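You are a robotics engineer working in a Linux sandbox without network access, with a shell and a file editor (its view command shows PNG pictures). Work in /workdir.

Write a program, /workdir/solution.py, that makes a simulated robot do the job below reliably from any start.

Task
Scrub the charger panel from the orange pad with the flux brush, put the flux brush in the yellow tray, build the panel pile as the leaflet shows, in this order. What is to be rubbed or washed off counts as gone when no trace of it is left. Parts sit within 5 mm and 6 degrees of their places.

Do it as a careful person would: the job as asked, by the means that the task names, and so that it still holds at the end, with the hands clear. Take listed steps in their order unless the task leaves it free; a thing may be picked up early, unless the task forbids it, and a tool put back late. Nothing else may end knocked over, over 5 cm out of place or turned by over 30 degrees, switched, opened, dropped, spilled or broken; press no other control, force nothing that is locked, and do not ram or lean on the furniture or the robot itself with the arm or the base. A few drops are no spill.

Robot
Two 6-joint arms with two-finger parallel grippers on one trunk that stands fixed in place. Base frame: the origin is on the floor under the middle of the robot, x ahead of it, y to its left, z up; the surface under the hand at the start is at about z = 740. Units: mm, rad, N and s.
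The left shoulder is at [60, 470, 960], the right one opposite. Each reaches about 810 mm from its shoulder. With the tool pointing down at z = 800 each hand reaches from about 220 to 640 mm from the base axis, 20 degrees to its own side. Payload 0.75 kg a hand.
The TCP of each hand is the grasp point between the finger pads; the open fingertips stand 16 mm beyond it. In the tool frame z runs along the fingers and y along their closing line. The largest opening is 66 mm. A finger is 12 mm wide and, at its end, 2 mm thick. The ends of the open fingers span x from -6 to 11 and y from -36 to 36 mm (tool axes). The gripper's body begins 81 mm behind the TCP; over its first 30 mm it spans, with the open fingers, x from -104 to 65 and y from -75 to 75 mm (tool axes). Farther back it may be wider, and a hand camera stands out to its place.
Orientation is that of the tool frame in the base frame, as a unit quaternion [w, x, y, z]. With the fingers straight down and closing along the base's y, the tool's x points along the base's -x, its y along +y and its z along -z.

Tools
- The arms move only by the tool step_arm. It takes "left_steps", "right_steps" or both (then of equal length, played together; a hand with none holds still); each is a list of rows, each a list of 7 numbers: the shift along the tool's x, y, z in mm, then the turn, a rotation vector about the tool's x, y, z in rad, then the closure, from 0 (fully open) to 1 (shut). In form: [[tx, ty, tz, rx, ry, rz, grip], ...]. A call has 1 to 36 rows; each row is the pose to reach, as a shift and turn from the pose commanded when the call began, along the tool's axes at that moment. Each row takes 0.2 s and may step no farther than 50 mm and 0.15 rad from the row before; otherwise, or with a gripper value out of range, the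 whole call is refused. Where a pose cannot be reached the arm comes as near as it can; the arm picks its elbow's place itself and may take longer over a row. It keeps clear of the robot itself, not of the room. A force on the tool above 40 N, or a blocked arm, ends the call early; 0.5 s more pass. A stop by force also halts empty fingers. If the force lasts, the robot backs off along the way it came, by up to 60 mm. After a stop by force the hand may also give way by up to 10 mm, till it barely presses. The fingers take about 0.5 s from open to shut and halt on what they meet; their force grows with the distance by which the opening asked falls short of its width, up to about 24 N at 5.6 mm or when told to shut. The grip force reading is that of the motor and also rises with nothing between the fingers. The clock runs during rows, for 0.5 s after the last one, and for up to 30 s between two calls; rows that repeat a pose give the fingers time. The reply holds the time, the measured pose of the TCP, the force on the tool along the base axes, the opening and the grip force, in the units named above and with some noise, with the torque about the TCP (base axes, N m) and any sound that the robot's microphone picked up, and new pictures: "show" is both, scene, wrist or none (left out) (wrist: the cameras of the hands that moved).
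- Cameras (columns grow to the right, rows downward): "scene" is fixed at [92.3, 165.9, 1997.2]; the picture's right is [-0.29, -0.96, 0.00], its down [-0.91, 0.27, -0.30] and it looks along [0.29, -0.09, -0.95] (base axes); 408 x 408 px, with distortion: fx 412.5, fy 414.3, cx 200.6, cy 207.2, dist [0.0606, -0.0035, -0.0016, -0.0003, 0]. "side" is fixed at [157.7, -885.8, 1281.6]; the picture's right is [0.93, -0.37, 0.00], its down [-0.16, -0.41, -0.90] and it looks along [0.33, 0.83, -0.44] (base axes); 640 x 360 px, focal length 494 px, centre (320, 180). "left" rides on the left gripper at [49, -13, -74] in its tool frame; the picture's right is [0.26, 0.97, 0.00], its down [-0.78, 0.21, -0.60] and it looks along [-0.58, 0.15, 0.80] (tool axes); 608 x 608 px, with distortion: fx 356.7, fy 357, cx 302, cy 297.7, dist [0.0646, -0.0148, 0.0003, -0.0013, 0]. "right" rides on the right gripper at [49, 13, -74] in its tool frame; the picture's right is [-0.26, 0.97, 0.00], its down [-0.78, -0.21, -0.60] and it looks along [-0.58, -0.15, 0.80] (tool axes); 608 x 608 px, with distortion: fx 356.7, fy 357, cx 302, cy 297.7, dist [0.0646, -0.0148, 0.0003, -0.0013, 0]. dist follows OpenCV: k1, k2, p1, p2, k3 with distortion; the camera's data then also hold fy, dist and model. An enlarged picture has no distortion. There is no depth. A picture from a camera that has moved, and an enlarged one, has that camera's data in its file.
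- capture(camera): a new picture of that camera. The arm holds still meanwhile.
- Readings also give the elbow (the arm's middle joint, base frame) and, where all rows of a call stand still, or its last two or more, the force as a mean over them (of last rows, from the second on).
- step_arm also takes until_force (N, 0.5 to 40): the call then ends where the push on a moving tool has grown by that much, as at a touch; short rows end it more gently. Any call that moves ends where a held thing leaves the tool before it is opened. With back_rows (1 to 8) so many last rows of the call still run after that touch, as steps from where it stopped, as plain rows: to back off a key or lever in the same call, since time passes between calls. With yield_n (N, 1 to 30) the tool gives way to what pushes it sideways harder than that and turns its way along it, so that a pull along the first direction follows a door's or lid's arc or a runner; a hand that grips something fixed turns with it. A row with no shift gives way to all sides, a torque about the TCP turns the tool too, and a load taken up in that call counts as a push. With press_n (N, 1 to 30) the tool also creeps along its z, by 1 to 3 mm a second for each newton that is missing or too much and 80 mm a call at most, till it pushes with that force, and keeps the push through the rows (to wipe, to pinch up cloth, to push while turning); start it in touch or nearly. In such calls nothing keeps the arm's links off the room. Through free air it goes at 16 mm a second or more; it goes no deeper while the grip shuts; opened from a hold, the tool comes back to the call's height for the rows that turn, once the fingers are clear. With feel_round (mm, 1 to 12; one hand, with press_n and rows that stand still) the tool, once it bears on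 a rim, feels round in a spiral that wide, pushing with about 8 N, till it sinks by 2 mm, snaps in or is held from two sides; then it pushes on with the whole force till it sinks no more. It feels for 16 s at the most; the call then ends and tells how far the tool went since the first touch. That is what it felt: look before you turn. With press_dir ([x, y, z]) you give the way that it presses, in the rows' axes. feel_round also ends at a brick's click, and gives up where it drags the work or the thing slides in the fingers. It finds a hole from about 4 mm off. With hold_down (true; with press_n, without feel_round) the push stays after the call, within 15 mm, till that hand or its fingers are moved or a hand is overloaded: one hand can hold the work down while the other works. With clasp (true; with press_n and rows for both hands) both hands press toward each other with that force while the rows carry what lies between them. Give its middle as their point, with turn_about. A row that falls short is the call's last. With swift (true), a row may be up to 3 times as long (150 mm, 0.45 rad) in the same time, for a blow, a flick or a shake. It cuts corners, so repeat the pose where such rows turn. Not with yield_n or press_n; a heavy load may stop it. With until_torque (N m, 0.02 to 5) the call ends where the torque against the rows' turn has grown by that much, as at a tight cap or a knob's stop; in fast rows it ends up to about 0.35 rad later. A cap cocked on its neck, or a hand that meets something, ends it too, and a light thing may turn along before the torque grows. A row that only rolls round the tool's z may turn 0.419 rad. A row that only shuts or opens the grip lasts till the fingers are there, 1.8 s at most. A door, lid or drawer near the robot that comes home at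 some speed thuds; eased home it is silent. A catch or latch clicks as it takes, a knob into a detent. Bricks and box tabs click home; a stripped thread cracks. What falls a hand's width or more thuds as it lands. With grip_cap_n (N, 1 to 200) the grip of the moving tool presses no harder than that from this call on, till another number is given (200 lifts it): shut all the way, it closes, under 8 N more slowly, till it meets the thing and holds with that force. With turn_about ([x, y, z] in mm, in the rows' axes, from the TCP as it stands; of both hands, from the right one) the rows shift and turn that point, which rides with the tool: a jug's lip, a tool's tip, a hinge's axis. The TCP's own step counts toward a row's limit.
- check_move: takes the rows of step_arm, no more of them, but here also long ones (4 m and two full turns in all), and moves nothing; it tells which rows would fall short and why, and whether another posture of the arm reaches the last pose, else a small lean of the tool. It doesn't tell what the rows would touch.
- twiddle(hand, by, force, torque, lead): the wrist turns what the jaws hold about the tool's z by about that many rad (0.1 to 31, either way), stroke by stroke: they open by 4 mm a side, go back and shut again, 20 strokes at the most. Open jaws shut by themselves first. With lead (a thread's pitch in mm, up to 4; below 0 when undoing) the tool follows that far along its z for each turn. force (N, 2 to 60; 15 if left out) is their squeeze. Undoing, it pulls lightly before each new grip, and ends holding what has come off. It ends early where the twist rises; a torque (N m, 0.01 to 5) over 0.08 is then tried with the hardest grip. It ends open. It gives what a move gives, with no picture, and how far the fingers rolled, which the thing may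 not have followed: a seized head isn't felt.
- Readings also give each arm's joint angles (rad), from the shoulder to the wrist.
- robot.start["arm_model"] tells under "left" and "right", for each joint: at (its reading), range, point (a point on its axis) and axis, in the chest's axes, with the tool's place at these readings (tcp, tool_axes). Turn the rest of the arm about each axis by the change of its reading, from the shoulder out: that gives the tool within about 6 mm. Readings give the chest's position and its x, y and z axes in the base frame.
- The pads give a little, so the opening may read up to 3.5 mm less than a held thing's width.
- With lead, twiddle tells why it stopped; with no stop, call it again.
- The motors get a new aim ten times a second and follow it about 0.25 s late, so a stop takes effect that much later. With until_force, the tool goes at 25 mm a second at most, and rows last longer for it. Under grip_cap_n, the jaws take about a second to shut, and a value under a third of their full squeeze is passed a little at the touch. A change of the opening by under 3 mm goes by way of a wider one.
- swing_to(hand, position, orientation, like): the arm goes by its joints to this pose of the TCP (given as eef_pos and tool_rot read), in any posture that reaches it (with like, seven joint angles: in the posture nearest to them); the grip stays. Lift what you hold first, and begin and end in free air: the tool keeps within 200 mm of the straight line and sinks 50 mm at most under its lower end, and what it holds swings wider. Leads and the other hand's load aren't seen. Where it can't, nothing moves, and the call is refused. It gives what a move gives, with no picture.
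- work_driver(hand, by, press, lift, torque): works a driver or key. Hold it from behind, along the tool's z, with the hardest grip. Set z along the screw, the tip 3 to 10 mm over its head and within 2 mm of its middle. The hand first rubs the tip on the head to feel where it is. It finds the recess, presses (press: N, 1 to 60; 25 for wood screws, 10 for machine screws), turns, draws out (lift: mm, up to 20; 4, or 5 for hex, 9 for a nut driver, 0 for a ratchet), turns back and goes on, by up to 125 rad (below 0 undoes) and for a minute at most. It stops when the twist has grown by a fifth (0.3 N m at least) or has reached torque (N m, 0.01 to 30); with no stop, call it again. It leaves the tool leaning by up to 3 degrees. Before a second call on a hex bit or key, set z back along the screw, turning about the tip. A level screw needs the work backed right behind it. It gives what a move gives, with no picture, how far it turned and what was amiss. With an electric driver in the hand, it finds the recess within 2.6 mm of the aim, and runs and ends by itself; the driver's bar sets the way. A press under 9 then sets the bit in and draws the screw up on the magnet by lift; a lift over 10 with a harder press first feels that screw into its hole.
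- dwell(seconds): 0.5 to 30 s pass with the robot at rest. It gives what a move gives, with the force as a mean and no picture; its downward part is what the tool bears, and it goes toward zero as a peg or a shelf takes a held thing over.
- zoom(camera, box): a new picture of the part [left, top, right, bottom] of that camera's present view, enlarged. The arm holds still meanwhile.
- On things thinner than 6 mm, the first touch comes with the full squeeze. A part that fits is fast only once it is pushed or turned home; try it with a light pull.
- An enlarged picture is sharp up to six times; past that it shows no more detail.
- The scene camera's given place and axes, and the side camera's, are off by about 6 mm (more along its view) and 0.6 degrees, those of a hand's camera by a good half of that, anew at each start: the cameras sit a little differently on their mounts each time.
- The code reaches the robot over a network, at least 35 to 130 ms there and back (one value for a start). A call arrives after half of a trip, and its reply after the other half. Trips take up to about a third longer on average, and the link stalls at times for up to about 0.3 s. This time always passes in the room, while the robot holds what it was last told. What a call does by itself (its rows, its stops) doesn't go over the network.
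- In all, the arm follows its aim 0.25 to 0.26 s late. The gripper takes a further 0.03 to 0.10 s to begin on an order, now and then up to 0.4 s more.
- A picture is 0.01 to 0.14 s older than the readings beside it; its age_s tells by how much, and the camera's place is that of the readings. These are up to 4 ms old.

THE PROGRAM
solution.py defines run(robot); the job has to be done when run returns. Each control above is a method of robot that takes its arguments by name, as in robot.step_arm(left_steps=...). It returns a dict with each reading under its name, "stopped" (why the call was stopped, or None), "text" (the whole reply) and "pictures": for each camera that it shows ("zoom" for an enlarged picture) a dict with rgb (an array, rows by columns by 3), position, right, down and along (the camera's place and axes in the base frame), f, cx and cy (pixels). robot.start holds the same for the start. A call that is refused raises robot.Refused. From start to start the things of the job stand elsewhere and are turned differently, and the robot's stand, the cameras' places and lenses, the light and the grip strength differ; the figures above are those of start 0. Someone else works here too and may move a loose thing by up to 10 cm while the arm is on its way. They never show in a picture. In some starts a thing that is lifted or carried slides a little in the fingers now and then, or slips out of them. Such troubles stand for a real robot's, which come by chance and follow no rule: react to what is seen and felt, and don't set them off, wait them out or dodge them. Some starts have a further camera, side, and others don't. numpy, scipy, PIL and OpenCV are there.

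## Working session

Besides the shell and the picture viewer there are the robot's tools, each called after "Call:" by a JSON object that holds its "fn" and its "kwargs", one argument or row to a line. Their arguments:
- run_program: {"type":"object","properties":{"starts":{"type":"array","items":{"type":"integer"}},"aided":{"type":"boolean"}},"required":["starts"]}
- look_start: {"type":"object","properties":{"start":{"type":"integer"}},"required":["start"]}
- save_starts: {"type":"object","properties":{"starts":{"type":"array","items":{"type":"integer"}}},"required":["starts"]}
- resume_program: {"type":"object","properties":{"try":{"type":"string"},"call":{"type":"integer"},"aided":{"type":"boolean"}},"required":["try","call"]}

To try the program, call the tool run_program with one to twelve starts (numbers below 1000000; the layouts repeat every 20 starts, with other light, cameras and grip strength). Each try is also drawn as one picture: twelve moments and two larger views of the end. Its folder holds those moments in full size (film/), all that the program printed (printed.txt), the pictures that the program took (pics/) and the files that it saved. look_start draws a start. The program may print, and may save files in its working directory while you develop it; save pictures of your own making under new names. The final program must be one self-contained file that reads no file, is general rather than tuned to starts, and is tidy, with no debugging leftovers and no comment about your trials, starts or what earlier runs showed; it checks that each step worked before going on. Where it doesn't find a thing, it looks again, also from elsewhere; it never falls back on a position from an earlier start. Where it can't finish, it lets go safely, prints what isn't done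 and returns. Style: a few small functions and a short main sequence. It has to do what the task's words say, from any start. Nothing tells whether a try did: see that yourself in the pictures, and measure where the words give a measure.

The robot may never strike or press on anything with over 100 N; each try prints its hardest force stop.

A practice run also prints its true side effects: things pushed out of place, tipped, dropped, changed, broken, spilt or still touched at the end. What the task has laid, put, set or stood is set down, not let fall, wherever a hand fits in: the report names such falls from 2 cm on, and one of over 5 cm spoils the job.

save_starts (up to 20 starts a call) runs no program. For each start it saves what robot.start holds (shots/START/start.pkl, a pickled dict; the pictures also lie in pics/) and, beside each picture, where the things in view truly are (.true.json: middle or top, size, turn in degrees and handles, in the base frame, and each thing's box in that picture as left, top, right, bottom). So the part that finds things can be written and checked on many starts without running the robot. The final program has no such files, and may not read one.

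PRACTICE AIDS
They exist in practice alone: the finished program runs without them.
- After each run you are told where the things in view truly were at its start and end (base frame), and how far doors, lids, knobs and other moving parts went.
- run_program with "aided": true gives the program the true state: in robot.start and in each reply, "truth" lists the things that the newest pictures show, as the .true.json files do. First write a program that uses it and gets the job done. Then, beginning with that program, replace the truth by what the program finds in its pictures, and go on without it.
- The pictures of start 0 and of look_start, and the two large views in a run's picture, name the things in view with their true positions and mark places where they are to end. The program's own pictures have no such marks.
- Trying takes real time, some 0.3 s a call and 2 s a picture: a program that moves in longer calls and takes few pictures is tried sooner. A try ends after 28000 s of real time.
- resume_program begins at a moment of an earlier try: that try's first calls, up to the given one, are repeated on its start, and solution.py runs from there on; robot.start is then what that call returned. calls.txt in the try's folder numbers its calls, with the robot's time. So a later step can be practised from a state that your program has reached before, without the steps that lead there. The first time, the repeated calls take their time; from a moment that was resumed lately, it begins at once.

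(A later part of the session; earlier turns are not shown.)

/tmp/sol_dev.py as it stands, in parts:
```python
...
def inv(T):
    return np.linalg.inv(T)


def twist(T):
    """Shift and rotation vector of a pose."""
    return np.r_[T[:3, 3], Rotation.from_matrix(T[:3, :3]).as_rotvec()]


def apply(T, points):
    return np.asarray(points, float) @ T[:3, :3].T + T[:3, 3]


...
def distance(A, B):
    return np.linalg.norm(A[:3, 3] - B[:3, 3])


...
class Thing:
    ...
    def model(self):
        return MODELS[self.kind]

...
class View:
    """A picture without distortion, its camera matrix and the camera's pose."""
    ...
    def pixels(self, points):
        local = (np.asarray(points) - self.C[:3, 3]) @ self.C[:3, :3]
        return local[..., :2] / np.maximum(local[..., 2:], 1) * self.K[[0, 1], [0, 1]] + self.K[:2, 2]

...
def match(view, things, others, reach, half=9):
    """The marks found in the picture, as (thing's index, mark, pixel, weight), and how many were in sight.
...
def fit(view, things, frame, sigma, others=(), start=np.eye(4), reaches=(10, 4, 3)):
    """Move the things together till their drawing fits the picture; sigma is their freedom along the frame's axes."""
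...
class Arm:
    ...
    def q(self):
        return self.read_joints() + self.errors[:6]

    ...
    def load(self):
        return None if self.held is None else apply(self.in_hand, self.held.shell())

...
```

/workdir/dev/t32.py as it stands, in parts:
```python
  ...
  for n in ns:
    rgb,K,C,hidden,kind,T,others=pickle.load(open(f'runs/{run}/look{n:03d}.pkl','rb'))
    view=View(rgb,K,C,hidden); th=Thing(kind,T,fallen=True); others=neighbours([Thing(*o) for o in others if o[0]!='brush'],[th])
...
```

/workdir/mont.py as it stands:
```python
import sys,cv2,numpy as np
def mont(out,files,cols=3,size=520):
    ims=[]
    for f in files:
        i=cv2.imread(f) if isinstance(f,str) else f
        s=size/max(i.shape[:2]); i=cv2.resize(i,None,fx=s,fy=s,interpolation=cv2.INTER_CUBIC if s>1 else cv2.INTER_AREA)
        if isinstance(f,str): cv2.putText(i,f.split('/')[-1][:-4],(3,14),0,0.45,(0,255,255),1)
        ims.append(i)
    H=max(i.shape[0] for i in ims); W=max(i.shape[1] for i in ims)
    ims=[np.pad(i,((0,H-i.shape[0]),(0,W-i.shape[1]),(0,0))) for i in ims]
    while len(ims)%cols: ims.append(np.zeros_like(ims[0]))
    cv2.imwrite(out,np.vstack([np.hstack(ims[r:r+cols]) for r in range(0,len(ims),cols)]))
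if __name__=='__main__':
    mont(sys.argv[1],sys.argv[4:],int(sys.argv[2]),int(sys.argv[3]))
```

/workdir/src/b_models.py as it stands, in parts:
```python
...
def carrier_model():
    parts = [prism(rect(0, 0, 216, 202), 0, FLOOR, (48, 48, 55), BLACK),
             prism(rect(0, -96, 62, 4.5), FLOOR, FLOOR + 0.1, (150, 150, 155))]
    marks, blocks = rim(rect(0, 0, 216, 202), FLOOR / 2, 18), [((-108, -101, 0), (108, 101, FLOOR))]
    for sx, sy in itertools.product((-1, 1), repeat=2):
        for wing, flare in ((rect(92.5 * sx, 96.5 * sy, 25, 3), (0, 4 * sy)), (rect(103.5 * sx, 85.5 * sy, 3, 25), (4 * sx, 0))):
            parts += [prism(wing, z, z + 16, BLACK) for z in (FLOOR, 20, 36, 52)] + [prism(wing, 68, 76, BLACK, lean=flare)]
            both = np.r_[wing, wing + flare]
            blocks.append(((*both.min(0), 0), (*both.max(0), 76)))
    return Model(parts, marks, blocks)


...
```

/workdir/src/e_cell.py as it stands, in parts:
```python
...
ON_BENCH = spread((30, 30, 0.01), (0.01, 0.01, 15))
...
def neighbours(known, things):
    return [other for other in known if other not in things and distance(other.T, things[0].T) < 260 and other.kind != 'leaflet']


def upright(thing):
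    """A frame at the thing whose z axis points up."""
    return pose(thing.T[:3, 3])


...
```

View /tmp/m.png

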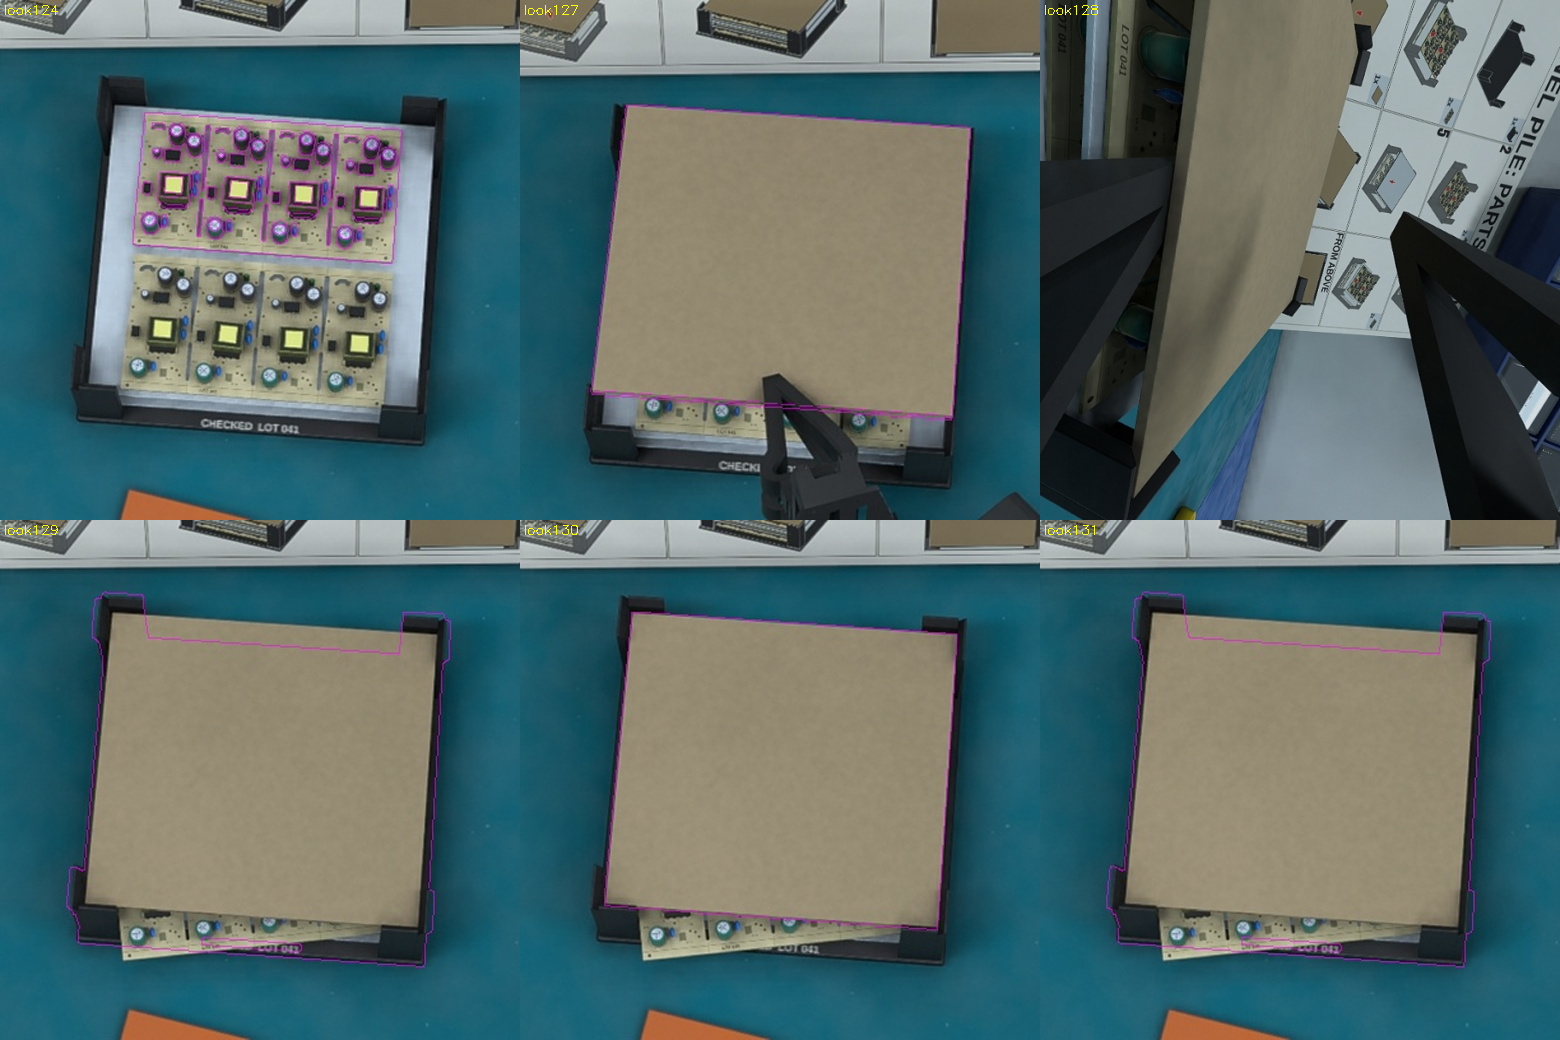

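```bash
cd /workdir/runs/049_start79 && ls | grep -v look | head -30; for s in 65 67 68 69 78 79; do echo == $s; grep -E "^(free|low|left Pinch|right Pinch|Trouble|off panel|=====  step)" ../049_start$s/printed.txt | cut -c1-150 | awk '/off panel/{a=b;b=$0;next} {if(b!=""){print a;print b;a="";b=""} print}'; done
```

```text
calls.txt
film
film.png
log.txt
pics
printed.txt
solution.py
state0.pkl
state1.pkl
state2.pkl
state3.pkl
state4.pkl
state5.pkl
state6.pkl
state7.pkl
state8.pkl
state9.pkl
== 65
off panel [ -0.09 -46.54   6.    -0.    -0.    -0.07]
off panel [ 0.09 44.63  6.   -0.   -0.   -0.6 ]
left Pinch(point=(0, 93, 0), inward=(0, -1, 0), span=172, sink=2, angle=np.float64(0.0), side=-1) None 20.0 28.0
low t=474 off [-1.6 -1.3 -2.1  0.2  0.  -0.2] F [-5.8, 7.2, 5.5]
free t=476 off [-0.3  0.5 -1.6 -0.2 -0.1  0.6] F [4.6, -9.3, -9.7]
off panel [ -0.97 -45.38  26.2    0.    -0.     0.4 ]
off panel [ 0.31 45.39 26.2   0.   -0.   -0.14]
left Pinch(point=(0, 93, 0), inward=(0, -1, 0), span=172, sink=2, angle=np.float64(0.0), side=-1) None 14.999999999999998 22.0
low t=612 off [ 1.2 -0.5 -0.6 -0.2  0.1  0. ] F [-0.9, 0.9, -8.8]
free t=613 off [ 1.  -2.7  1.  -0.6 -0.1  0.1] F [4.6, -8.4, -10.6]

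off panel [-0.65 45.   46.4  -0.   -0.   -0.04]
low t=710 off [ 1.2  0.1  2.1 -0.   0.1  0.1] F [-0.7, 1.3, -7.9]
free t=712 off [ 1.7  0.2  1.3  0.1 -0.   0.1] F [1.5, -1.9, 3.2]

off panel [-0.65 44.99 46.4  -0.   -0.   -0.06]
Trouble: the panel has slipped out of the fingers.
off panel [  0.34 -47.17  46.4   -0.    -0.    -0.11]
off panel [-0.64 44.96 46.4  -0.   -0.   -0.03]
left Pinch(point=(0, 93, 0), inward=(0, -1, 0), span=172, sink=11, angle=np.float64(-0.3490658503988659), side=-1) None 10.0 22.0
low t=818 off [-1.3 -0.6 -0.6 -0.  -0.2  0.1] F [0.3, -0.4, -7.5]
free t=820 off [ 5.6 -0.4  6.3 -0.8 -0.7  0.4] F [2.9, -2.1, 7.4]
== 67
off panel [ 0.85 46.25  6.   -0.    0.   -0.87]
off panel [  0.35 -45.93   6.    -0.     0.    -0.09]
left Pinch(point=(0, 93, 0), inward=(0, -1, 0), span=172, sink=2, angle=np.float64(0.0), side=1) None 20.0 33.99999999999999
low t=550 off [-0.3 -1.1 -0.2  0.3  0.1 -0.6] F [-8.8, 15.5, 5.1]
free t=551 off [ 0.8  1.1 -1.1  0.4 -0.1  0.2] F [10.3, -19.3, -9.4]
off panel [ -2.56 -46.54  26.2    0.     0.     0.04]
off panel [-0.73 47.07 26.2   0.    0.   -0.51]
left Pinch(point=(0, 93, 0), inward=(0, -1, 0), span=172, sink=2, angle=np.float64(0.0), side=-1) None 14.999999999999998 22.0
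low t=682 off [-0.5 -1.1 -1.5  0.6  0.2 -0.5] F [0.0, -1.3, -8.3]
free t=683 off [ 1.6 -0.9  1.   0.3 -0.2 -0.3] F [9.2, -17.6, -9.6]

off panel [-0.   46.11 46.4   0.    0.    0.04]
low t=778 off [ 1.1 -0.5 -0.3  0.4 -0.2 -0.2] F [-5.0, -9.1, 6.1]
free t=780 off [ 0.9 -0.1  0.3  0.  -0.1 -0.4] F [4.2, 9.9, -9.2]
off panel [ -0.51 -45.5   46.4    0.     0.     0.04]
off panel [-0.02 46.01 46.4   0.    0.    0.04]
left Pinch(point=(0, 93, 0), inward=(0, -1, 0), span=172, sink=11, angle=np.float64(0.0), side=-1) None 10.0 22.0
low t=867 off [ 0.7  0.6  1.6 -0.2  0.   0.1] F [-0.5, -0.4, -7.4]
free t=870 off [ 0.8  2.5 -2.7  0.4 -0.1  0.3] F [0.5, -0.1, 3.9]
== 68
off panel [-0.14 44.61  6.   -0.   -0.   -0.53]
off panel [ -0.14 -45.94   6.    -0.    -0.    -0.04]
left Pinch(point=(0, 93, 0), inward=(0, -1, 0), span=172, sink=2, angle=np.float64(0.0), side=-1) None 20.0 28.0
low t=483 off [-0.8 -0.7 -1.7  0.4 -0.1 -0.4] F [-6.4, 10.4, 5.0]
free t=485 off [ 1.3 -1.8  0.5 -0.2  0.1 -0.2] F [7.6, -10.8, -9.3]
off panel [  0.93 -47.8   26.2   -0.    -0.    -0.56]
off panel [-1.02 46.05 26.2  -0.   -0.   -0.29]
left Pinch(point=(0, 93, 0), inward=(0, -1, 0), span=172, sink=2, angle=np.float64(0.0), side=-1) None 14.999999999999998 22.0
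low t=649 off [ 0.1 -0.7 -2.8  0.4  0.3 -0.3] F [-0.9, 0.6, -7.8]
free t=651 off [ 2.2  0.9 -1.1 -0.1  0.3  0.1] F [6.7, -11.3, -9.5]

off panel [ 1.16 45.54 46.4  -0.   -0.   -0.05]
low t=780 off [-0.7  0.5  0.7  0.   0.4 -0.1] F [-0.6, 1.5, -9.2]
free t=781 off [-1.7 -1.  -0.7 -0.1 -0.  -0.5] F [2.0, -1.8, 3.6]
off panel [ -0.43 -45.12  46.4   -0.    -0.     0.08]
off panel [ 1.13 45.44 46.4  -0.   -0.   -0.09]
left Pinch(point=(0, 93, 0), inward=(0, -1, 0), span=172, sink=11, angle=np.float64(0.0), side=-1) None 10.0 22.0
low t=865 off [-1.8 -1.2 -2.   0.3  0.4 -0.4] F [-0.4, -0.8, -7.3]
free t=867 off [ 0.1 -0.3  0.5  0.1  0.1 -0. ] F [0.5, -1.9, 3.0]
== 69
Trouble: the fingers missed the brush.
off panel [  0.06 -45.93   6.    -0.    -0.    -0.18]
off panel [ 0.11 45.97  6.   -0.   -0.    0.31]
left Pinch(point=(0, 93, 0), inward=(0, -1, 0), span=172, sink=2, angle=np.float64(0.0), side=-1) None 20.0 28.0
low t=574 off [-0.1  0.6 -0.1  0.1 -0.   0.3] F [-6.3, 14.7, 5.4]
free t=576 off [ 2.2 -0.8  1.4 -0.2 -0.  -0.1] F [7.2, -20.2, -9.4]
off panel [ -0.51 -45.4   26.2   -0.    -0.     0.07]
off panel [ 1.47 46.48 26.2  -0.   -0.   -0.2 ]
left Pinch(point=(0, 93, 0), inward=(0, -1, 0), span=172, sink=2, angle=np.float64(0.0), side=-1) None 20.0 22.0
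low t=703 off [ 0.3  0.6  1.6 -0.4  0.2  0.6] F [-6.1, 14.6, 5.7]
free t=705 off [-0.5 -1.2  1.8 -0.6 -0.1  0.1] F [6.6, -17.6, -8.2]

off panel [ 0.13 45.82 46.4  -0.   -0.   -0.24]
low t=803 off [-0.5  0.6  1.9 -0.2  0.3 -0.1] F [-0.5, 1.0, -7.2]
free t=805 off [ 1.6  2.1  0.1 -0.  -0.2 -0. ] F [8.2, -5.8, -9.8]
off panel [  0.06 -46.96  46.4   -0.    -0.    -0.08]
off panel [ 0.16 45.79 46.4  -0.   -0.   -0.26]
left Pinch(point=(-22, 93, 0), inward=(0, -1, 0), span=172, sink=11, angle=np.float64(0.3490658503988659), side=-1) None 10.0 22.0
low t=893 off [-1.1 -2.7  0.8 -0.4  0.5 -0.3] F [1.3, -4.1, -8.1]
free t=896 off [ 0.9 -1.7  1.3 -0.2  0.2 -0.1] F [2.0, -1.3, 3.0]
== 78
off panel [  2.09 -45.34   6.    -0.    -0.     0.09]
off panel [ 1.5  45.81  6.   -0.   -0.    0.76]
left Pinch(point=(0, 93, 0), inward=(0, -1, 0), span=172, sink=2, angle=np.float64(0.0), side=-1) None 20.0 28.0
low t=468 off [ 0.5  1.2  1.1 -0.1 -0.1  0.2] F [-6.5, 10.8, 5.4]
free t=470 off [ 2.2  1.9 -0.1 -0.1 -0.2  0.5] F [7.3, -12.5, -9.1]

off panel [-3.43 46.3  26.2  -0.   -0.    0.07]
Trouble: the left arm stopped: stopped in row 10 (left hand): the held thing left the tool; the commanded pose is now the measured one.
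off panel [ -1.59 -44.48  26.2    0.    -0.     0.18]
off panel [ 0.52 47.68 26.2  -0.   -0.    0.06]
left Pinch(point=(0, 93, 0), inward=(0, -1, 0), span=172, sink=2, angle=np.float64(0.0), side=-1) None 14.999999999999998 22.0
low t=666 off [ 0.2 -0.4  0.7  0.1 -0.1 -0. ] F [-0.8, 0.3, -7.3]
free t=667 off [ 1.5 -0.1  1.6 -0.2  0.1  0.1] F [7.6, -11.5, -8.6]

off panel [ 0.27 46.54 46.4   0.   -0.    0.13]
low t=838 off [-1.1 -0.1 -0.6  0.4 -0.1 -0.1] F [-5.4, 9.8, 7.2]
free t=840 off [ 0.4 -2.4 -0.1 -0.3 -0.1 -0.2] F [5.4, -11.6, -8.5]
off panel [  0.49 -45.1   46.4   -0.    -0.     0.26]
off panel [ 0.27 46.53 46.4   0.   -0.    0.13]
left Pinch(point=(22, 93, 0), inward=(0, -1, 0), span=172, sink=11, angle=np.float64(0.0), side=-1) None 10.0 22.0
low t=912 off [-0.7  0.1 -0.9  0.2  0.4 -0.2] F [-1.1, -0.3, -8.5]
free t=915 off [ 0.1 -2.   2.  -0.2 -0.1  0.1] F [1.6, -1.7, 4.0]
== 79
off panel [-0.29 47.11  6.   -0.    0.   -0.16]
off panel [  0.53 -45.96   6.    -0.     0.     0.19]
left Pinch(point=(-22, 93, 0), inward=(0, -1, 0), span=172, sink=2, angle=np.float64(0.0), side=-1) None 25.0 31.0
low t=464 off [-1.4 -0.1  0.1  0.   0.4 -0.1] F [-6.1, 15.7, 5.9]
free t=466 off [ 0.6  1.2 -1.6 -0.1  0.  -0. ] F [2.5, -5.7, -0.1]

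off panel [-0.22 46.16 26.2   0.    0.    0.07]
Trouble: the right arm stopped: stopped in row 8 (right hand): the held thing left the tool; the commanded pose is now the measured one.
left Pinch(point=(-22, 93, 0), inward=(0, -1, 0), span=172, sink=2, angle=np.float64(0.0), side=-1) None 20.0 22.0
low t=589 off [-1.6 -1.2 -2.  -0.7  0.3  0.2] F [-4.7, 18.2, 5.5]
free t=591 off [ 0.9  0.5 -1.2 -0.   0.   0. ] F [5.5, -20.0, -9.6]

off panel [-0.97 46.71 46.4  -0.   -0.    0.24]
low t=674 off [-0.   1.1  3.8  0.6 -0.3  0. ] F [-4.3, -3.6, -11.7]
free t=675 off [ 1.8  3.8  3.4  0.5 -0.5 -0. ] F [1.7, 2.4, -3.0]
off panel [ -1.28 -47.09  46.4   -0.    -0.    -0.46]
off panel [-0.99 46.69 46.4  -0.   -0.    0.26]
left Pinch(point=(-22, 93, 0), inward=(0, -1, 0), span=172, sink=11, angle=np.float64(0.0), side=-1) None 14.999999999999998 22.0
low t=749 off [-1.2 -0.4 -1.2 -0.2  0.1  0.1] F [0.1, -8.9, -8.0]
free t=751 off [-0.7  0.7  0.1 -0.2  0.   0.1] F [-0.9, 4.0, 3.9]
```

```bash
cd /workdir && cat > dev/t40.py <<'EOF'
import pickle,sys,numpy as np
np.set_printoptions(precision=1,suppress=True)
D={65:((500,104,-93),[(434,111,796,-83),(544,101,796,-93),(453,107,775,-93),(544,101,775,-93),(453,106,755,-93),(544,101,755,-94)]),
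67:((560,-7,-88),[(514,-7,796,-88),(606,-5,755,-89),(606,-4,775,-89),(513,-5,775,-88),(605,-4,796,-88),(514,-8,755,-88)]),
68:((557,100,-85),[(511,95,796,-85),(508,94,775,-85),(601,102,796,-85),(601,104,755,-85),(510,96,755,-85),(602,105,775,-85)]),
69:((517,-7,-82),[(470,-14,796,-83),(562,-2,796,-83),(562,-2,755,-82),(471,-14,775,-82),(563,-3,775,-83),(471,-14,755,-83)]),
78:((564,55,-92),[(518,55,796,-92),(610,52,796,-92),(519,57,775,-92),(518,54,755,-92),(609,51,755,-91),(611,52,775,-92)]),
79:((467,-56,-84),[(419,-58,796,-84),(513,-50,755,-84),(511,-49,775,-83),(418,-58,775,-82),(512,-48,796,-83),(421,-61,755,-83)])}
for s,(c,ps) in D.items():
    st=pickle.load(open(f'runs/049_start{s}/state9.pkl','rb'))
    C=[T for k,T in st['things'] if k=='carrier'][0]
    a=np.radians(c[2]); R=np.array([[np.cos(a),-np.sin(a)],[np.sin(a),np.cos(a)]])
    print(s,'carrier est-true',C[:2,3]-c[:2],round(np.degrees(np.arctan2(C[1,0],C[0,0]))-c[2],1))
    for p in sorted(ps,key=lambda p:(p[2],p[0])):
        T=min([T for k,T in st['things'] if k=='panel'],key=lambda T:np.linalg.norm(T[:3,3]+[0,0,9]-p[:3]))
        loc=(np.array(p[:2])-c[:2])@R; est=(np.linalg.inv(C)@T)[:2,3]
        print('   z',p[2],'true',loc,'est',est,'true-est',loc-est,' world est-true',T[:2,3]-p[:2],' miss',round(np.hypot(loc[0],abs(loc[1])-45),1))
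EOF
python dev/t40.py
```

```text
65 carrier est-true [ 6.4 -2.3] 0.1
   z 755 true [  0.5 -47. ] est [ -0.1 -46.5] true-est [ 0.5 -0.5]  world est-true [ 6.9 -1.9]  miss 2.1
   z 755 true [ 0.7 44.1] est [ 0.1 44.6] true-est [ 0.6 -0.5]  world est-true [ 7.  -1.7]  miss 1.1
   z 775 true [ -0.5 -47.1] est [ -1.  -45.4] true-est [ 0.4 -1.7]  world est-true [ 8.1 -2.1]  miss 2.2
   z 775 true [ 0.7 44.1] est [ 0.3 45.4] true-est [ 0.4 -1.3]  world est-true [ 7.7 -1.9]  miss 1.1
   z 796 true [ -3.5 -66.3] est [  0.3 -47.2] true-est [ -3.9 -19.1]  world est-true [25.3 -7.3]  miss 21.6
   z 796 true [ 0.7 44.1] est [-0.6 45. ] true-est [ 1.3 -0.9]  world est-true [ 7.3 -1. ]  miss 1.1
67 carrier est-true [8.7 4.2] 0.7
   z 755 true [ -0.6 -46. ] est [  0.4 -45.9] true-est [-1.  -0.1]  world est-true [8.8 2.7]  miss 1.2
   z 755 true [-0.4 46. ] est [ 0.9 46.3] true-est [-1.2 -0.2]  world est-true [8.9 3.5]  miss 1.1
   z 775 true [ -3.6 -46.9] est [ -2.6 -46.5] true-est [-1.1 -0.4]  world est-true [9.1 2.6]  miss 4.1
   z 775 true [-1.4 46.1] est [-0.7 47.1] true-est [-0.7 -1. ]  world est-true [9.6 4.1]  miss 1.8
   z 796 true [ -1.6 -46. ] est [ -0.5 -45.5] true-est [-1.1 -0.5]  world est-true [9.2 2.6]  miss 1.9
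   z 796 true [-1.4 45.1] est [-0. 46.] true-est [-1.4 -0.9]  world est-true [9.6 3.4]  miss 1.4
68 carrier est-true [-8.2  0.8] 0.8
   z 755 true [ -0.1 -47.2] est [ -0.1 -45.9] true-est [ 0.  -1.2]  world est-true [-7.   0.4]  miss 2.2
   z 755 true [-0.1 44.2] est [-0.1 44.6] true-est [-0.  -0.4]  world est-true [-7.9  1.5]  miss 0.8
   z 775 true [  1.7 -49.3] est [  0.9 -47.8] true-est [ 0.8 -1.5]  world est-true [-6.7  1.1]  miss 4.7
   z 775 true [-1.1 45.3] est [-1.  46.1] true-est [-0.  -0.8]  world est-true [-7.5  1.5]  miss 1.1
   z 796 true [  1.  -46.3] est [ -0.4 -45.1] true-est [ 1.4 -1.1]  world est-true [-7.2  1.8]  miss 1.6
   z 796 true [ 1.8 44. ] est [ 1.1 45.4] true-est [ 0.7 -1.4]  world est-true [-6.9  2.3]  miss 2.1
69 carrier est-true [ 1.4 -4. ] -0.6
   z 755 true [  0.5 -46.5] est [  0.1 -45.9] true-est [ 0.5 -0.6]  world est-true [ 1.8 -2.9]  miss 1.6
   z 755 true [ 1.3 45.3] est [ 0.1 46. ] true-est [ 1.2 -0.7]  world est-true [ 2.  -3.2]  miss 1.3
   z 775 true [  0.5 -46.5] est [ -0.5 -45.4] true-est [ 1.  -1.1]  world est-true [ 2.3 -2.3]  miss 1.6
   z 775 true [ 2.4 46.1] est [ 1.5 46.5] true-est [ 1.  -0.4]  world est-true [ 1.7 -3.5]  miss 2.7
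   z 796 true [  0.4 -47.5] est [  0.1 -47. ] true-est [ 0.3 -0.6]  world est-true [ 1.8 -3.1]  miss 2.5
   z 796 true [ 1.3 45.3] est [ 0.2 45.8] true-est [ 1.1 -0.5]  world est-true [ 1.8 -3.3]  miss 1.3
78 carrier est-true [ 1.4 -3. ] -0.7
   z 755 true [  2.6 -45.9] est [  2.1 -45.3] true-est [ 0.5 -0.6]  world est-true [ 2.1 -1.9]  miss 2.8
   z 755 true [ 2.4 45.1] est [ 1.5 45.8] true-est [ 0.9 -0.7]  world est-true [ 2.1 -2.6]  miss 2.4
   z 775 true [ -0.4 -45. ] est [ -1.6 -44.5] true-est [ 1.2 -0.6]  world est-true [ 2.1 -1.3]  miss 0.4
   z 775 true [ 1.4 47.1] est [ 0.5 47.7] true-est [ 0.8 -0.6]  world est-true [ 2.  -2.7]  miss 2.5
   z 796 true [  1.6 -46. ] est [  0.5 -45.1] true-est [ 1.1 -0.9]  world est-true [ 2.4 -1.4]  miss 1.9
   z 796 true [ 1.4 46.1] est [ 0.3 46.5] true-est [ 1.1 -0.5]  world est-true [ 1.9 -2.4]  miss 1.8
79 carrier est-true [-1.9  0.6] 0.4
   z 755 true [  0.2 -46.3] est [  0.5 -46. ] true-est [-0.4 -0.3]  world est-true [-1.5 -0. ]  miss 1.3
   z 755 true [-1.2 46.4] est [-0.3 47.1] true-est [-0.9 -0.7]  world est-true [-1.1  0.1]  miss 1.8
   z 775 true [ -3.1 -48.9] est [ -1.7 -47.6] true-est [-1.5 -1.4]  world est-true [-0.3 -1. ]  miss 5.0
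   z 775 true [-2.4 44.5] est [-0.1 46.1] true-est [-2.2 -1.6]  world est-true [-0.1 -1.2]  miss 2.4
   z 796 true [ -3.  -47.9] est [ -1.3 -47.1] true-est [-1.7 -0.9]  world est-true [-0.8 -1.4]  miss 4.2
   z 796 true [-3.3 45.6] est [-1.  46.7] true-est [-2.3 -1.1]  world est-true [-0.6 -1.3]  miss 3.3
```

```bash
cd /workdir && python - <<'EOF'
import json,glob
f=glob.glob('shots/0/pics/*scene*.true.json')[0]
d=json.load(open(f))
for t in (d if isinstance(d,list) else d.get('things',d)):
    if 'carrier' in t['name'] or 'sheet' in t['name'] or 'cover' in t['name']: print(t)
EOF
cat > dev/t41.py <<'EOF'
import sys,glob,pickle,re
sys.path.insert(0,'/workdir')
src=''.join(open(f).read() for f in sorted(glob.glob('/workdir/src/[a-z]_*.py')))
exec(src)
np.set_printoptions(precision=2,suppress=True,linewidth=170)
for run in sorted(glob.glob('/workdir/runs/049_start*')):
    L=open(run+'/printed.txt').read().split('\n'); print(run)
    for i,l in enumerate(L):
        m=re.match(r'look (\d+) carrier',l)
        if m and (L[i+1].startswith('off carrier') or int(m[1])<3):
            rgb,K,C,hid,kind,T,others=pickle.load(open(f'{run}/look{int(m[1]):03d}.pkl','rb'))
            v=View(rgb,K,C,hid); th=Thing(kind,T); oth=[Thing(*o) for o in others]; oth=neighbours(oth,[th])
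            f=fit(v,[th],upright(th),ON_BENCH,oth,reaches=(6,3,3)); T2=f.D@T
            idx,marks,px,w=f.matches
            out=[]
            for ax,sg in ((0,-1),(0,1),(1,-1),(1,1)):
                half=np.abs(np.array(th.model.marks)[:,ax]).max(); r=[]
                for mk,p,ww in zip(marks,px,w):
                    if mk[ax]*sg>half-1.5 and abs(mk[1-ax])<(80 if ax==0 else 70):
                        n=np.zeros(3); n[ax]=sg
                        a,b=v.pixels(apply(T2,[mk,mk+n])); d=b-a
                        r.append((p-a)@d/(d@d))
                out.append(f'{np.mean(r) if r else np.nan:5.2f}({len(r)})')
            print('  ',m[1],'n in',sum(distance(o.T,T)<100 for o in oth),'out -x +x -y +y',*out,'shift',twist(inv(T)@T2)[:2])
EOF
python dev/t41.py
```

```text
{'name': 'panel carrier', 'centre': [575.0, 34.0, 778.0], 'size': [218.0, 204.0, 76.0], 'yaw': -89.0, 'tilt': 0, 'foot_top_z': [740.0, 816.0], 'box': [156, 131, 242, 216]}
{'name': 'separator sheet', 'centre': [588.0, 379.0, 838.0], 'size': [200.0, 186.0, 2.0], 'yaw': -2.0, 'tilt': 92, 'foot_top_z': [745.0, 931.0], 'box': [71, 148, 98, 233]}
{'name': 'separator sheet', 'centre': [589.0, 419.0, 838.0], 'size': [200.0, 186.0, 2.0], 'yaw': -2.0, 'tilt': 92, 'foot_top_z': [745.0, 931.0], 'box': [57, 152, 85, 236]}
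{'name': 'cardboard cover', 'centre': [591.0, 462.0, 838.0], 'size': [200.0, 186.0, 4.0], 'yaw': -2.0, 'tilt': 90, 'foot_top_z': [745.0, 931.0], 'box': [39, 156, 72, 239]}
/workdir/runs/049_start65
   1 n in 0 out -x +x -y +y  0.86(8)  0.90(7)  0.73(7)  0.91(7) shift [0.09 0.  ]
   43 n in 1 out -x +x -y +y  0.48(7)  0.89(7)  0.54(7)  0.32(7) shift [-0.31  0.13]
   52 n in 2 out -x +x -y +y  0.47(7)  0.91(7)  0.58(7)  0.37(7) shift [0.   0.01]
   59 n in 3 out -x +x -y +y  0.15(8)  0.16(8)  0.15(7)   nan(0) shift [-0.26 -0.4 ]
   68 n in 4 out -x +x -y +y  0.13(8)  0.12(8) -0.08(7) -0.22(7) shift [ 0.5 -0.2]
   77 n in 5 out -x +x -y +y  0.15(8)  0.17(8) -0.01(7) -0.13(7) shift [-0.05 -0.01]
   84 n in 6 out -x +x -y +y  0.12(8)  0.37(7)  0.28(7)   nan(0) shift [1.29 0.3 ]
   93 n in 7 out -x +x -y +y  0.08(8)  0.37(7)  0.24(7)   nan(0) shift [-0.03 -0.02]
   104 n in 7 out -x +x -y +y  0.09(8)  0.35(7)  0.24(7)   nan(0) shift [0. 0.]
   122 n in 8 out -x +x -y +y  0.10(8)  0.35(7)  0.24(7)   nan(0) shift [-0.02  0.01]
   129 n in 9 out -x +x -y +y  0.21(8)  0.47(7)  0.20(5)   nan(0) shift [-0.81 -0.19]
/workdir/runs/049_start67
   1 n in 0 out -x +x -y +y  0.34(8)  1.25(8)  1.19(7)  1.43(7) shift [ 0.   -0.01]
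   48 n in 1 out -x +x -y +y  0.05(8)  0.18(8)  0.82(7)  0.50(7) shift [0.31 0.22]
   57 n in 2 out -x +x -y +y  0.06(8)  0.22(8)  0.77(7)  0.52(7) shift [ 0.1  -0.02]
   64 n in 3 out -x +x -y +y -0.02(8)   nan(0)  0.16(7) -0.18(7) shift [-0.05 -0.75]
   74 n in 4 out -x +x -y +y -0.03(8)   nan(0)  0.31(7)  0.10(7) shift [0.06 0.21]
   83 n in 5 out -x +x -y +y -0.03(8)   nan(0)  0.22(7) -0.05(7) shift [ 0.02 -0.05]
   90 n in 6 out -x +x -y +y -0.04(8)   nan(0)  0.26(7)   nan(0) shift [0.08 0.06]
   99 n in 7 out -x +x -y +y -0.04(8)   nan(0)  0.26(7)   nan(0) shift [ 0.08 -0.01]
   110 n in 7 out -x +x -y +y -0.04(8)   nan(0)  0.29(7)   nan(0) shift [-0.03  0.05]
   119 n in 8 out -x +x -y +y -0.04(8)   nan(0)  0.29(7)   nan(0) shift [-0.    0.04]
   126 n in 9 out -x +x -y +y -0.04(8)   nan(0)  0.27(7)   nan(0) shift [ 0. -0.]
/workdir/runs/049_start68
   1 n in 0 out -x +x -y +y  0.26(8)  0.35(8)  0.04(7) -0.31(7) shift [0. 0.]
   44 n in 1 out -x +x -y +y  0.79(8)  0.63(8)  0.34(7)  0.16(7) shift [ 0.21 -0.3 ]
   53 n in 2 out -x +x -y +y  0.96(7)  0.68(8)  0.45(7)  0.41(7) shift [0.01 0.09]
   60 n in 3 out -x +x -y +y -0.05(8)  0.17(8)  0.33(7)   nan(0) shift [ 0.46 -0.06]
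   69 n in 4 out -x +x -y +y -0.02(8)  0.19(8)  0.32(7)   nan(0) shift [-0.03  0.05]
   78 n in 5 out -x +x -y +y -0.01(8)  0.20(8)  0.30(7)   nan(0) shift [ 0.03 -0.  ]
   88 n in 5 out -x +x -y +y  0.00(8)  0.22(8)  0.29(7)   nan(0) shift [ 0.02 -0.09]
   95 n in 6 out -x +x -y +y  0.38(8)  0.44(8)  0.20(7)   nan(0) shift [-0.35 -0.13]
   103 n in 6 out -x +x -y +y -0.64(1)  0.11(8)  0.24(7)   nan(0) shift [0.4  0.08]
   111 n in 7 out -x +x -y +y  0.03(4)  0.21(8)  0.21(7)   nan(0) shift [ 0.03 -0.08]
   122 n in 7 out -x +x -y +y -0.20(2)  0.16(8)  0.21(7)   nan(0) shift [ 0.12 -0.05]
   131 n in 8 out -x +x -y +y -0.71(1)  0.12(8)  0.21(7)   nan(0) shift [0.19 0.02]
   138 n in 9 out -x +x -y +y   nan(0)  0.11(8)  0.21(7)   nan(0) shift [ 0.09 -0.07]
/workdir/runs/049_start69
   1 n in 0 out -x +x -y +y -0.62(8) -0.26(8)  0.25(7) -0.01(7) shift [-0.03  0.02]
   62 n in 1 out -x +x -y +y  0.76(8)  0.38(8)  0.44(7)  0.29(7) shift [-0.07 -0.08]
   71 n in 2 out -x +x -y +y  0.77(8)  0.39(8)  0.38(7)  0.29(7) shift [0.01 0.01]
   78 n in 3 out -x +x -y +y  0.14(8)  0.14(8)  0.33(7)   nan(0) shift [0.14 0.  ]
   87 n in 4 out -x +x -y +y  0.02(7)  0.06(8)  0.36(7)   nan(0) shift [ 0.18 -0.04]
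   96 n in 5 out -x +x -y +y  0.07(8)  0.07(8)  0.30(7)   nan(0) shift [-0.11 -0.12]
   103 n in 6 out -x +x -y +y   nan(0)  0.01(8)  0.25(7)   nan(0) shift [ 0.09 -0.11]
   112 n in 7 out -x +x -y +y   nan(0)  0.00(8)  0.27(7)   nan(0) shift [-0.    0.04]
   123 n in 7 out -x +x -y +y   nan(0) -0.01(8)  0.30(7)   nan(0) shift [-0.01  0.01]
   132 n in 8 out -x +x -y +y   nan(0) -0.00(8)  0.26(7)   nan(0) shift [-0.12  0.02]
   139 n in 9 out -x +x -y +y   nan(0)  0.00(8)  0.30(7)   nan(0) shift [0.05 0.03]
/workdir/runs/049_start78
   1 n in 0 out -x +x -y +y  0.79(8)  0.45(8)  0.68(7)  1.26(7) shift [ 0.   -0.03]
   43 n in 1 out -x +x -y +y  0.72(8)  0.29(8)  0.47(7)  0.41(7) shift [-0.21  0.23]
   52 n in 2 out -x +x -y +y  0.69(8)  0.28(8)  0.44(7)  0.39(7) shift [-0.01  0.04]
   59 n in 3 out -x +x -y +y  1.07(8)  0.53(8)  0.20(7)   nan(0) shift [-0.08 -0.41]
   68 n in 4 out -x +x -y +y   nan(0)  0.10(8)  0.14(7) -0.10(1) shift [0.38 0.07]
   88 n in 4 out -x +x -y +y   nan(0)  0.08(8)  0.23(7)  0.32(2) shift [0.01 0.11]
   97 n in 5 out -x +x -y +y   nan(0)  0.07(8)  0.10(7)   nan(0) shift [-0.02 -0.04]
   104 n in 6 out -x +x -y +y   nan(0) -0.01(8)  0.18(7)   nan(0) shift [0.05 0.22]
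   114 n in 6 out -x +x -y +y   nan(0)  0.00(8)  0.20(7)   nan(0) shift [ 0.04 -0.01]
   122 n in 7 out -x +x -y +y   nan(0)  0.01(8)  0.22(7)   nan(0) shift [ 0.02 -0.13]
   133 n in 7 out -x +x -y +y   nan(0)  0.01(8)  0.23(7)   nan(0) shift [0.03 0.03]
   142 n in 8 out -x +x -y +y   nan(0)  0.01(8)  0.23(7)   nan(0) shift [0.01 0.02]
   149 n in 9 out -x +x -y +y   nan(0) -0.00(8)  0.23(7)   nan(0) shift [-0.02  0.01]
/workdir/runs/049_start79
   1 n in 0 out -x +x -y +y  0.72(8)  0.57(8)  0.55(7)  0.42(7) shift [ 0.01 -0.  ]
   46 n in 1 out -x +x -y +y  0.74(8)  0.59(8)  0.69(7)  0.60(7) shift [-0.08  0.01]
   55 n in 2 out -x +x -y +y  0.71(8)  0.59(8)  0.63(7)  0.50(7) shift [ 0.   -0.04]
   62 n in 3 out -x +x -y +y  0.34(8)  0.23(8)  0.18(7) -0.52(1) shift [-0.2 -0.4]
   71 n in 4 out -x +x -y +y  0.26(8)  0.13(8)  0.16(7) -0.19(3) shift [-0.16 -0.01]
   93 n in 6 out -x +x -y +y -0.02(8) -0.27(5)  0.32(7)   nan(0) shift [-0.59  0.21]
   102 n in 7 out -x +x -y +y  0.05(8) -0.01(8)  0.32(7)   nan(0) shift [ 0.15 -0.01]
   113 n in 7 out -x +x -y +y  0.03(8) -0.12(6)  0.31(7)   nan(0) shift [0.01 0.01]
   122 n in 8 out -x +x -y +y  0.03(8) -0.12(6)  0.31(7)   nan(0) shift [-0.01 -0.  ]
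   129 n in 9 out -x +x -y +y  0.10(8)   nan(0)  0.29(7)   nan(0) shift [ 0.32 -0.04]
```

```bash
cd /workdir && cat > dev/t42.py <<'EOF'
import sys,glob,pickle,re
src=''.join(open(f).read() for f in sorted(glob.glob('/workdir/src/[a-z]_*.py')))
exec(open('/workdir/dev/t40.py').read().split('for s,')[0].split('\n',2)[2]); TR=D
for size in ('216, 202','217.4, 203.2','218, 204','218.6, 204.6'):
    exec(src.replace('216, 202',size))
    np.set_printoptions(precision=2,suppress=True,linewidth=170)
    E={0:[],1:[],2:[]}; good=[]
    for s,(c,ps) in TR.items():
        run=f'/workdir/runs/049_start{s}'
        L=open(run+'/printed.txt').read().split('\n')
        a=np.radians(c[2]); R=np.array([[np.cos(a),-np.sin(a)],[np.sin(a),np.cos(a)]])
        for layer,step in enumerate((4,6,8)):
            j=[i for i,l in enumerate(L) if l.startswith(f'===== step {step}')][0]
            n=[int(re.match(r'look (\d+)',l)[1]) for l in L[:j] if re.match(r'look \d+ carrier',l)][-1]
            rgb,K,C,hid,kind,T,others=pickle.load(open(f'{run}/look{n:03d}.pkl','rb'))
            st=pickle.load(open(f'{run}/state{step}.pkl','rb'))
            pile=[Thing(*st['things'][i]) for i in st['pile']]
            v=View(rgb,K,C,hid); th=Thing(kind,T)
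            f=fit(v,[th],upright(th),ON_BENCH,pile,reaches=(6,3,3)); T2=f.D@T; good.append(f.good)
            for p in pile[-2:]:
                est=(inv(T2)@p.T)[:2,3]
                loc=min([(np.array(q[:2])-c[:2])@R for q in ps if abs(q[2]-p.T[2,3]-9)<4],key=lambda l:np.linalg.norm(l-est))
                if np.linalg.norm(loc-est)<6: E[layer].append(loc-est)
    print(size,'good',np.mean(good),*[f'L{k} {np.mean(e,0)} rms {np.sqrt(np.mean(np.square(e),0))}' for k,e in E.items()])
EOF
python dev/t42.py
```

```text
216, 202 good 37.611111111111114 L0 [ 0.08 -0.56] rms [0.75 0.63] L1 [ 0.02 -1.04] rms [1.08 1.14] L2 [ 0.03 -0.83] rms [1.32 0.88]
217.4, 203.2 good 38.666666666666664 L0 [ 0.05 -0.46] rms [0.63 0.54] L1 [-0.05 -0.73] rms [0.8  0.88] L2 [-0.11 -0.25] rms [0.91 0.4 ]
218, 204 good 39.333333333333336 L0 [ 0.04 -0.48] rms [0.55 0.56] L1 [-0.04 -0.57] rms [0.71 0.78] L2 [-0.15  0.12] rms [0.8  0.32]
218.6, 204.6 good 39.77777777777778 L0 [-0.01 -0.5 ] rms [0.4  0.58] L1 [-0.15 -0.46] rms [0.63 0.72] L2 [-0.21  0.41] rms [0.74 0.51]
```

```bash
cd /workdir && grep -n -B14 -A12 "missed the brush" runs/049_start69/printed.txt | cut -c1-150; for s in 65 67 68 69 78 79; do grep -h -E "^haze|Trouble" runs/049_start$s/printed.txt | tr '\n' ';'; echo; done
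```

```text
16-brush 3.141592653589793 right 1.3962634015954636
17-look 12 brush 23/23 [-0.4  1.6 -0.  -0.   0.  -0. ]
18-look 13 brush 23/23 [-0.1  0.3 -0.1 -0.   0.   0.2]
19-landed t=137 off [-0.5 -0.9 -0.6 -0.   0.  -0.2] F [1.4, 0.9, 5.3]
20-   then t=137 off [-0.5 -0.9 -0.6 -0.   0.  -0.2] F [1.4, 0.9, 5.3]
21-width 10.8
22-brush meeting [317.97 -89.28 900.     1.     0.36   0.63] 24.970952144545294
23-look 14 brush 5/9 [ 2.5 -0.9  2.1 -1.5  1.1 -1.4]
24-look 15 brush 5/9 [ 2.4 -1.   2.1 -1.4  1.1 -1.4]
25-look 16 brush 5/9 [ 2.5 -0.8  2.  -1.5  1.  -1.6]
26-look 17 brush 5/9 [ 2.4 -0.9  2.  -1.5  0.9 -1.6]
27-brush met t=160 off [ 3.1  1.7 -0.1  0.2 -0.4  0.1] F [1.7, 5.4, 2.2]
28-snap 18
29-width 0.0
30:Trouble: the fingers missed the brush.
31-look 19 carrier 45/46 [ 0.1 -0.4  0.   0.  -0.  -0.4]
32-look 20 holder 62/82 [-0.9 -0.5 -0.   0.   0.  -0.7]
33-look 21 tray 27/27 [-0.1 -0.1 -0.  -0.   0.  -0.2]
34-look 22 pad 28/28 [ 0.8 -0.4 -0.  -0.   0.  -1.5]
35-look 23 panel 59/59 [-0.1 -0.1 -0.  -0.   0.   0.1]
36-look 24 panel 79/79 [ 0.  -0.1  0.   0.   0.  -0. ]
37-look 25 panel 79/79 [-0.1 -0.   0.   0.   0.  -0.1]
38-look 26 panel 79/79 [ 0.1 -0.1  0.   0.   0.   0.1]
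39-look 27 panel 79/79 [-0.2 -0.   0.   0.   0.   0.2]
40-look 28 panel 79/79 [ 0.1  0.1 -0.   0.   0.  -0. ]
41-over goal t=190 off [-0.3 -0.2 -0.  -0.1  0.1 -0.3] F [4.8, 4.5, -2.1]
42-landed t=191 off [ 0.   0.8  1.5  0.2 -0.   0. ] F [-1.6, -2.0, 13.0]
haze [1.58 1.25 1.26];Trouble: the panel has slipped out of the fingers.;
haze [8.36 3.14 1.42];haze [2.19 2.13 1.69];
haze [1.2  1.2  1.28];
Trouble: the fingers missed the brush.;haze [1.61 1.76 1.57];
haze [1.42 1.38 1.39];Trouble: the left arm stopped: stopped in row 10 (left hand): the held thing left the tool; the commanded pose is now the measured one.;
haze [2.23 2.07 1.73];Trouble: the right arm stopped: stopped in row 8 (right hand): the held thing left the tool; the commanded pose is now the measured one.;
```

```bash
cd /workdir/runs/049_start69 && sed -n 42,66p printed.txt | cut -c1-140; python ../../mont.py /tmp/m.png 3 500 look014.jpg look018.jpg look029.jpg look031.jpg look033.jpg look035.jpg; grep -h -E "^look [0-9]+ brush|brush met|^width" ../049_start{65,67,68,78,79}/printed.txt | awk '{printf "%s | ", $0} /brush met/{print ""}' | cut -c1-100000 | grep -o "width 1[01][^|]*|[^m]*met[^|]*" | cut -c1-330
```

```text
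landed t=191 off [ 0.   0.8  1.5  0.2 -0.   0. ] F [-1.6, -2.0, 13.0]
   then t=191 off [ 0.   0.8  1.5  0.2 -0.   0. ] F [-1.6, -2.0, 13.0]
brush 3.141592653589793 right 1.3962634015954636
look 29 brush 24/24 [-0.8  0.9 -0.  -0.   0.  -1.9]
look 30 brush 25/25 [ 0.6  1.2 -0.2 -0.   0.1  0.1]
landed t=207 off [ 0.3  0.7  1.6  0.2 -0.1 -0. ] F [-4.1, -6.6, 4.1]
   then t=207 off [ 0.3  0.7  1.6  0.2 -0.1 -0. ] F [-4.1, -6.6, 4.1]
width 10.6
brush meeting [318.78 -89.28 900.     1.     0.36   0.63] 24.953174502924675
look 31 brush 5/8 [ 0.   0.7  0.9 -2.4 -0.3 -4.7]
look 32 brush 5/8 [-0.   0.8  0.8 -2.4 -0.3 -4.8]
look 33 brush 5/8 [ 0.1  0.9  0.8 -2.5 -0.3 -4.9]
look 34 brush 5/8 [-0.2  1.1  0.6 -2.4 -0.5 -5. ]
brush met t=229 off [ 0.4  0.4 -0.5  0.1 -0.2 -0.2] F [-8.3, 11.2, 0.1]
snap 35
width 13.0
patch (-42, 0, 42) 1.7453292519943295 [60.  0.]
look 36 panel 16/17 [ 0.4 -0.  -0.  -0.  -0.  -0.2]
touch -1 t=244 off [ 0.7 -1.6 -0.1  0.1 -0.1  0.1] F [-6.0, 10.4, 4.1]
touch 1 t=245 off [ 1.3 -2.6  2.6 -0.5  0.  -0.1] F [3.4, -5.0, 0.0]
touch 3 t=247 off [ 1.5 -2.4  3.9 -0.4 -0.1 -0. ] F [-4.9, 9.4, 10.3]
snap 37
scrubbed t=262 off [ 0.4 -4.3  2.8 -0.5  0.  -0.2] F [-7.5, 11.6, 6.9]
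look 38 panel 26/27 [ 0.3 -0.  -0.   0.  -0.  -0.1]
touch -1 t=270 off [-0.9  0.2 -1.  -0.2 -0.2  0.2] F [-2.7, 5.8, 8.5]
width 10.5 | look 14 brush 7/10 [ 0.5 -0.  -1.6 -1.4  1.4 -0.2] | look 15 brush 7/10 [ 0.1 -0.2 -0.1 -1.   2.2  1.6] | brush met t=155 off [-0.3 -0.5  0.3 -0.  -0.1 -0. ] F [-6.9, 9.9, 1.7] 
width 10.7 | look 35 brush 44/44 [ 6.4 -2.2 -0.  -0.   0.  -2.1] | width 23.0 | width 22.5 | width 1.2 | width 22.8 | width 15.7 | width 1.3 | width 22.7 | width 1.7 | width 22.7 | look 114 brush 43/44 [-0.1 -0.1 -0.  -0.   0.  -0. ] | width 22.7 | width 3.0 | look 135 brush 42/44 [ 0. -0. -0. -0.  0. -0.] | look 9 brush 44/44 [
width 10.8 | look 39 brush 44/44 [ 4.1 -0.6 -0.  -0.   0.  -2.5] | width 22.5 | width 22.2 | width 0.9 | width 22.6 | width 22.8 | width 1.2 | width 23.0 | width 2.0 | width 22.2 | width 2.7 | look 132 brush 32/44 [-0.  -0.5 -0.   0.   0.   0.2] | look 9 brush 43/44 [0. 0. 0. 0. 0. 0.] | look 12 brush 22/22 [ 0.3  1.1 -0.1 -0.  
width 11.0 | look 36 brush 44/44 [ 7.8 -1.1 -0.  -0.   0.  -0.5] | width 22.9 | width 22.6 | width 1.4 | width 22.8 | width 15.8 | width 22.8 | width 1.3 | width 22.5 | width 22.6 | width 2.1 | width 23.0 | width 3.0 | look 144 brush 43/44 [-0.1 -0.2 -0.  -0.   0.  -0. ] | look 9 brush 44/44 [0. 0. 0. 0. 0. 0.] | look 12 brush 2
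width 11.0 | look 35 brush 44/44 [ 1.1  0.7 -0.  -0.   0.  -2.5] | width 22.6 | width 22.5 | width 1.2 | width 22.2 | width 22.5 | look 80 brush 42/44 [ 0.  -0.1 -0.  -0.   0.  -0. ] | width 22.6 | width 15.7 | width 1.5 | width 22.5 | width 22.5 | width 1.6 | width 22.6 | width 2.9 | look 155 brush 42/44 [ 0. -0. -0. -0.  0.  0
```

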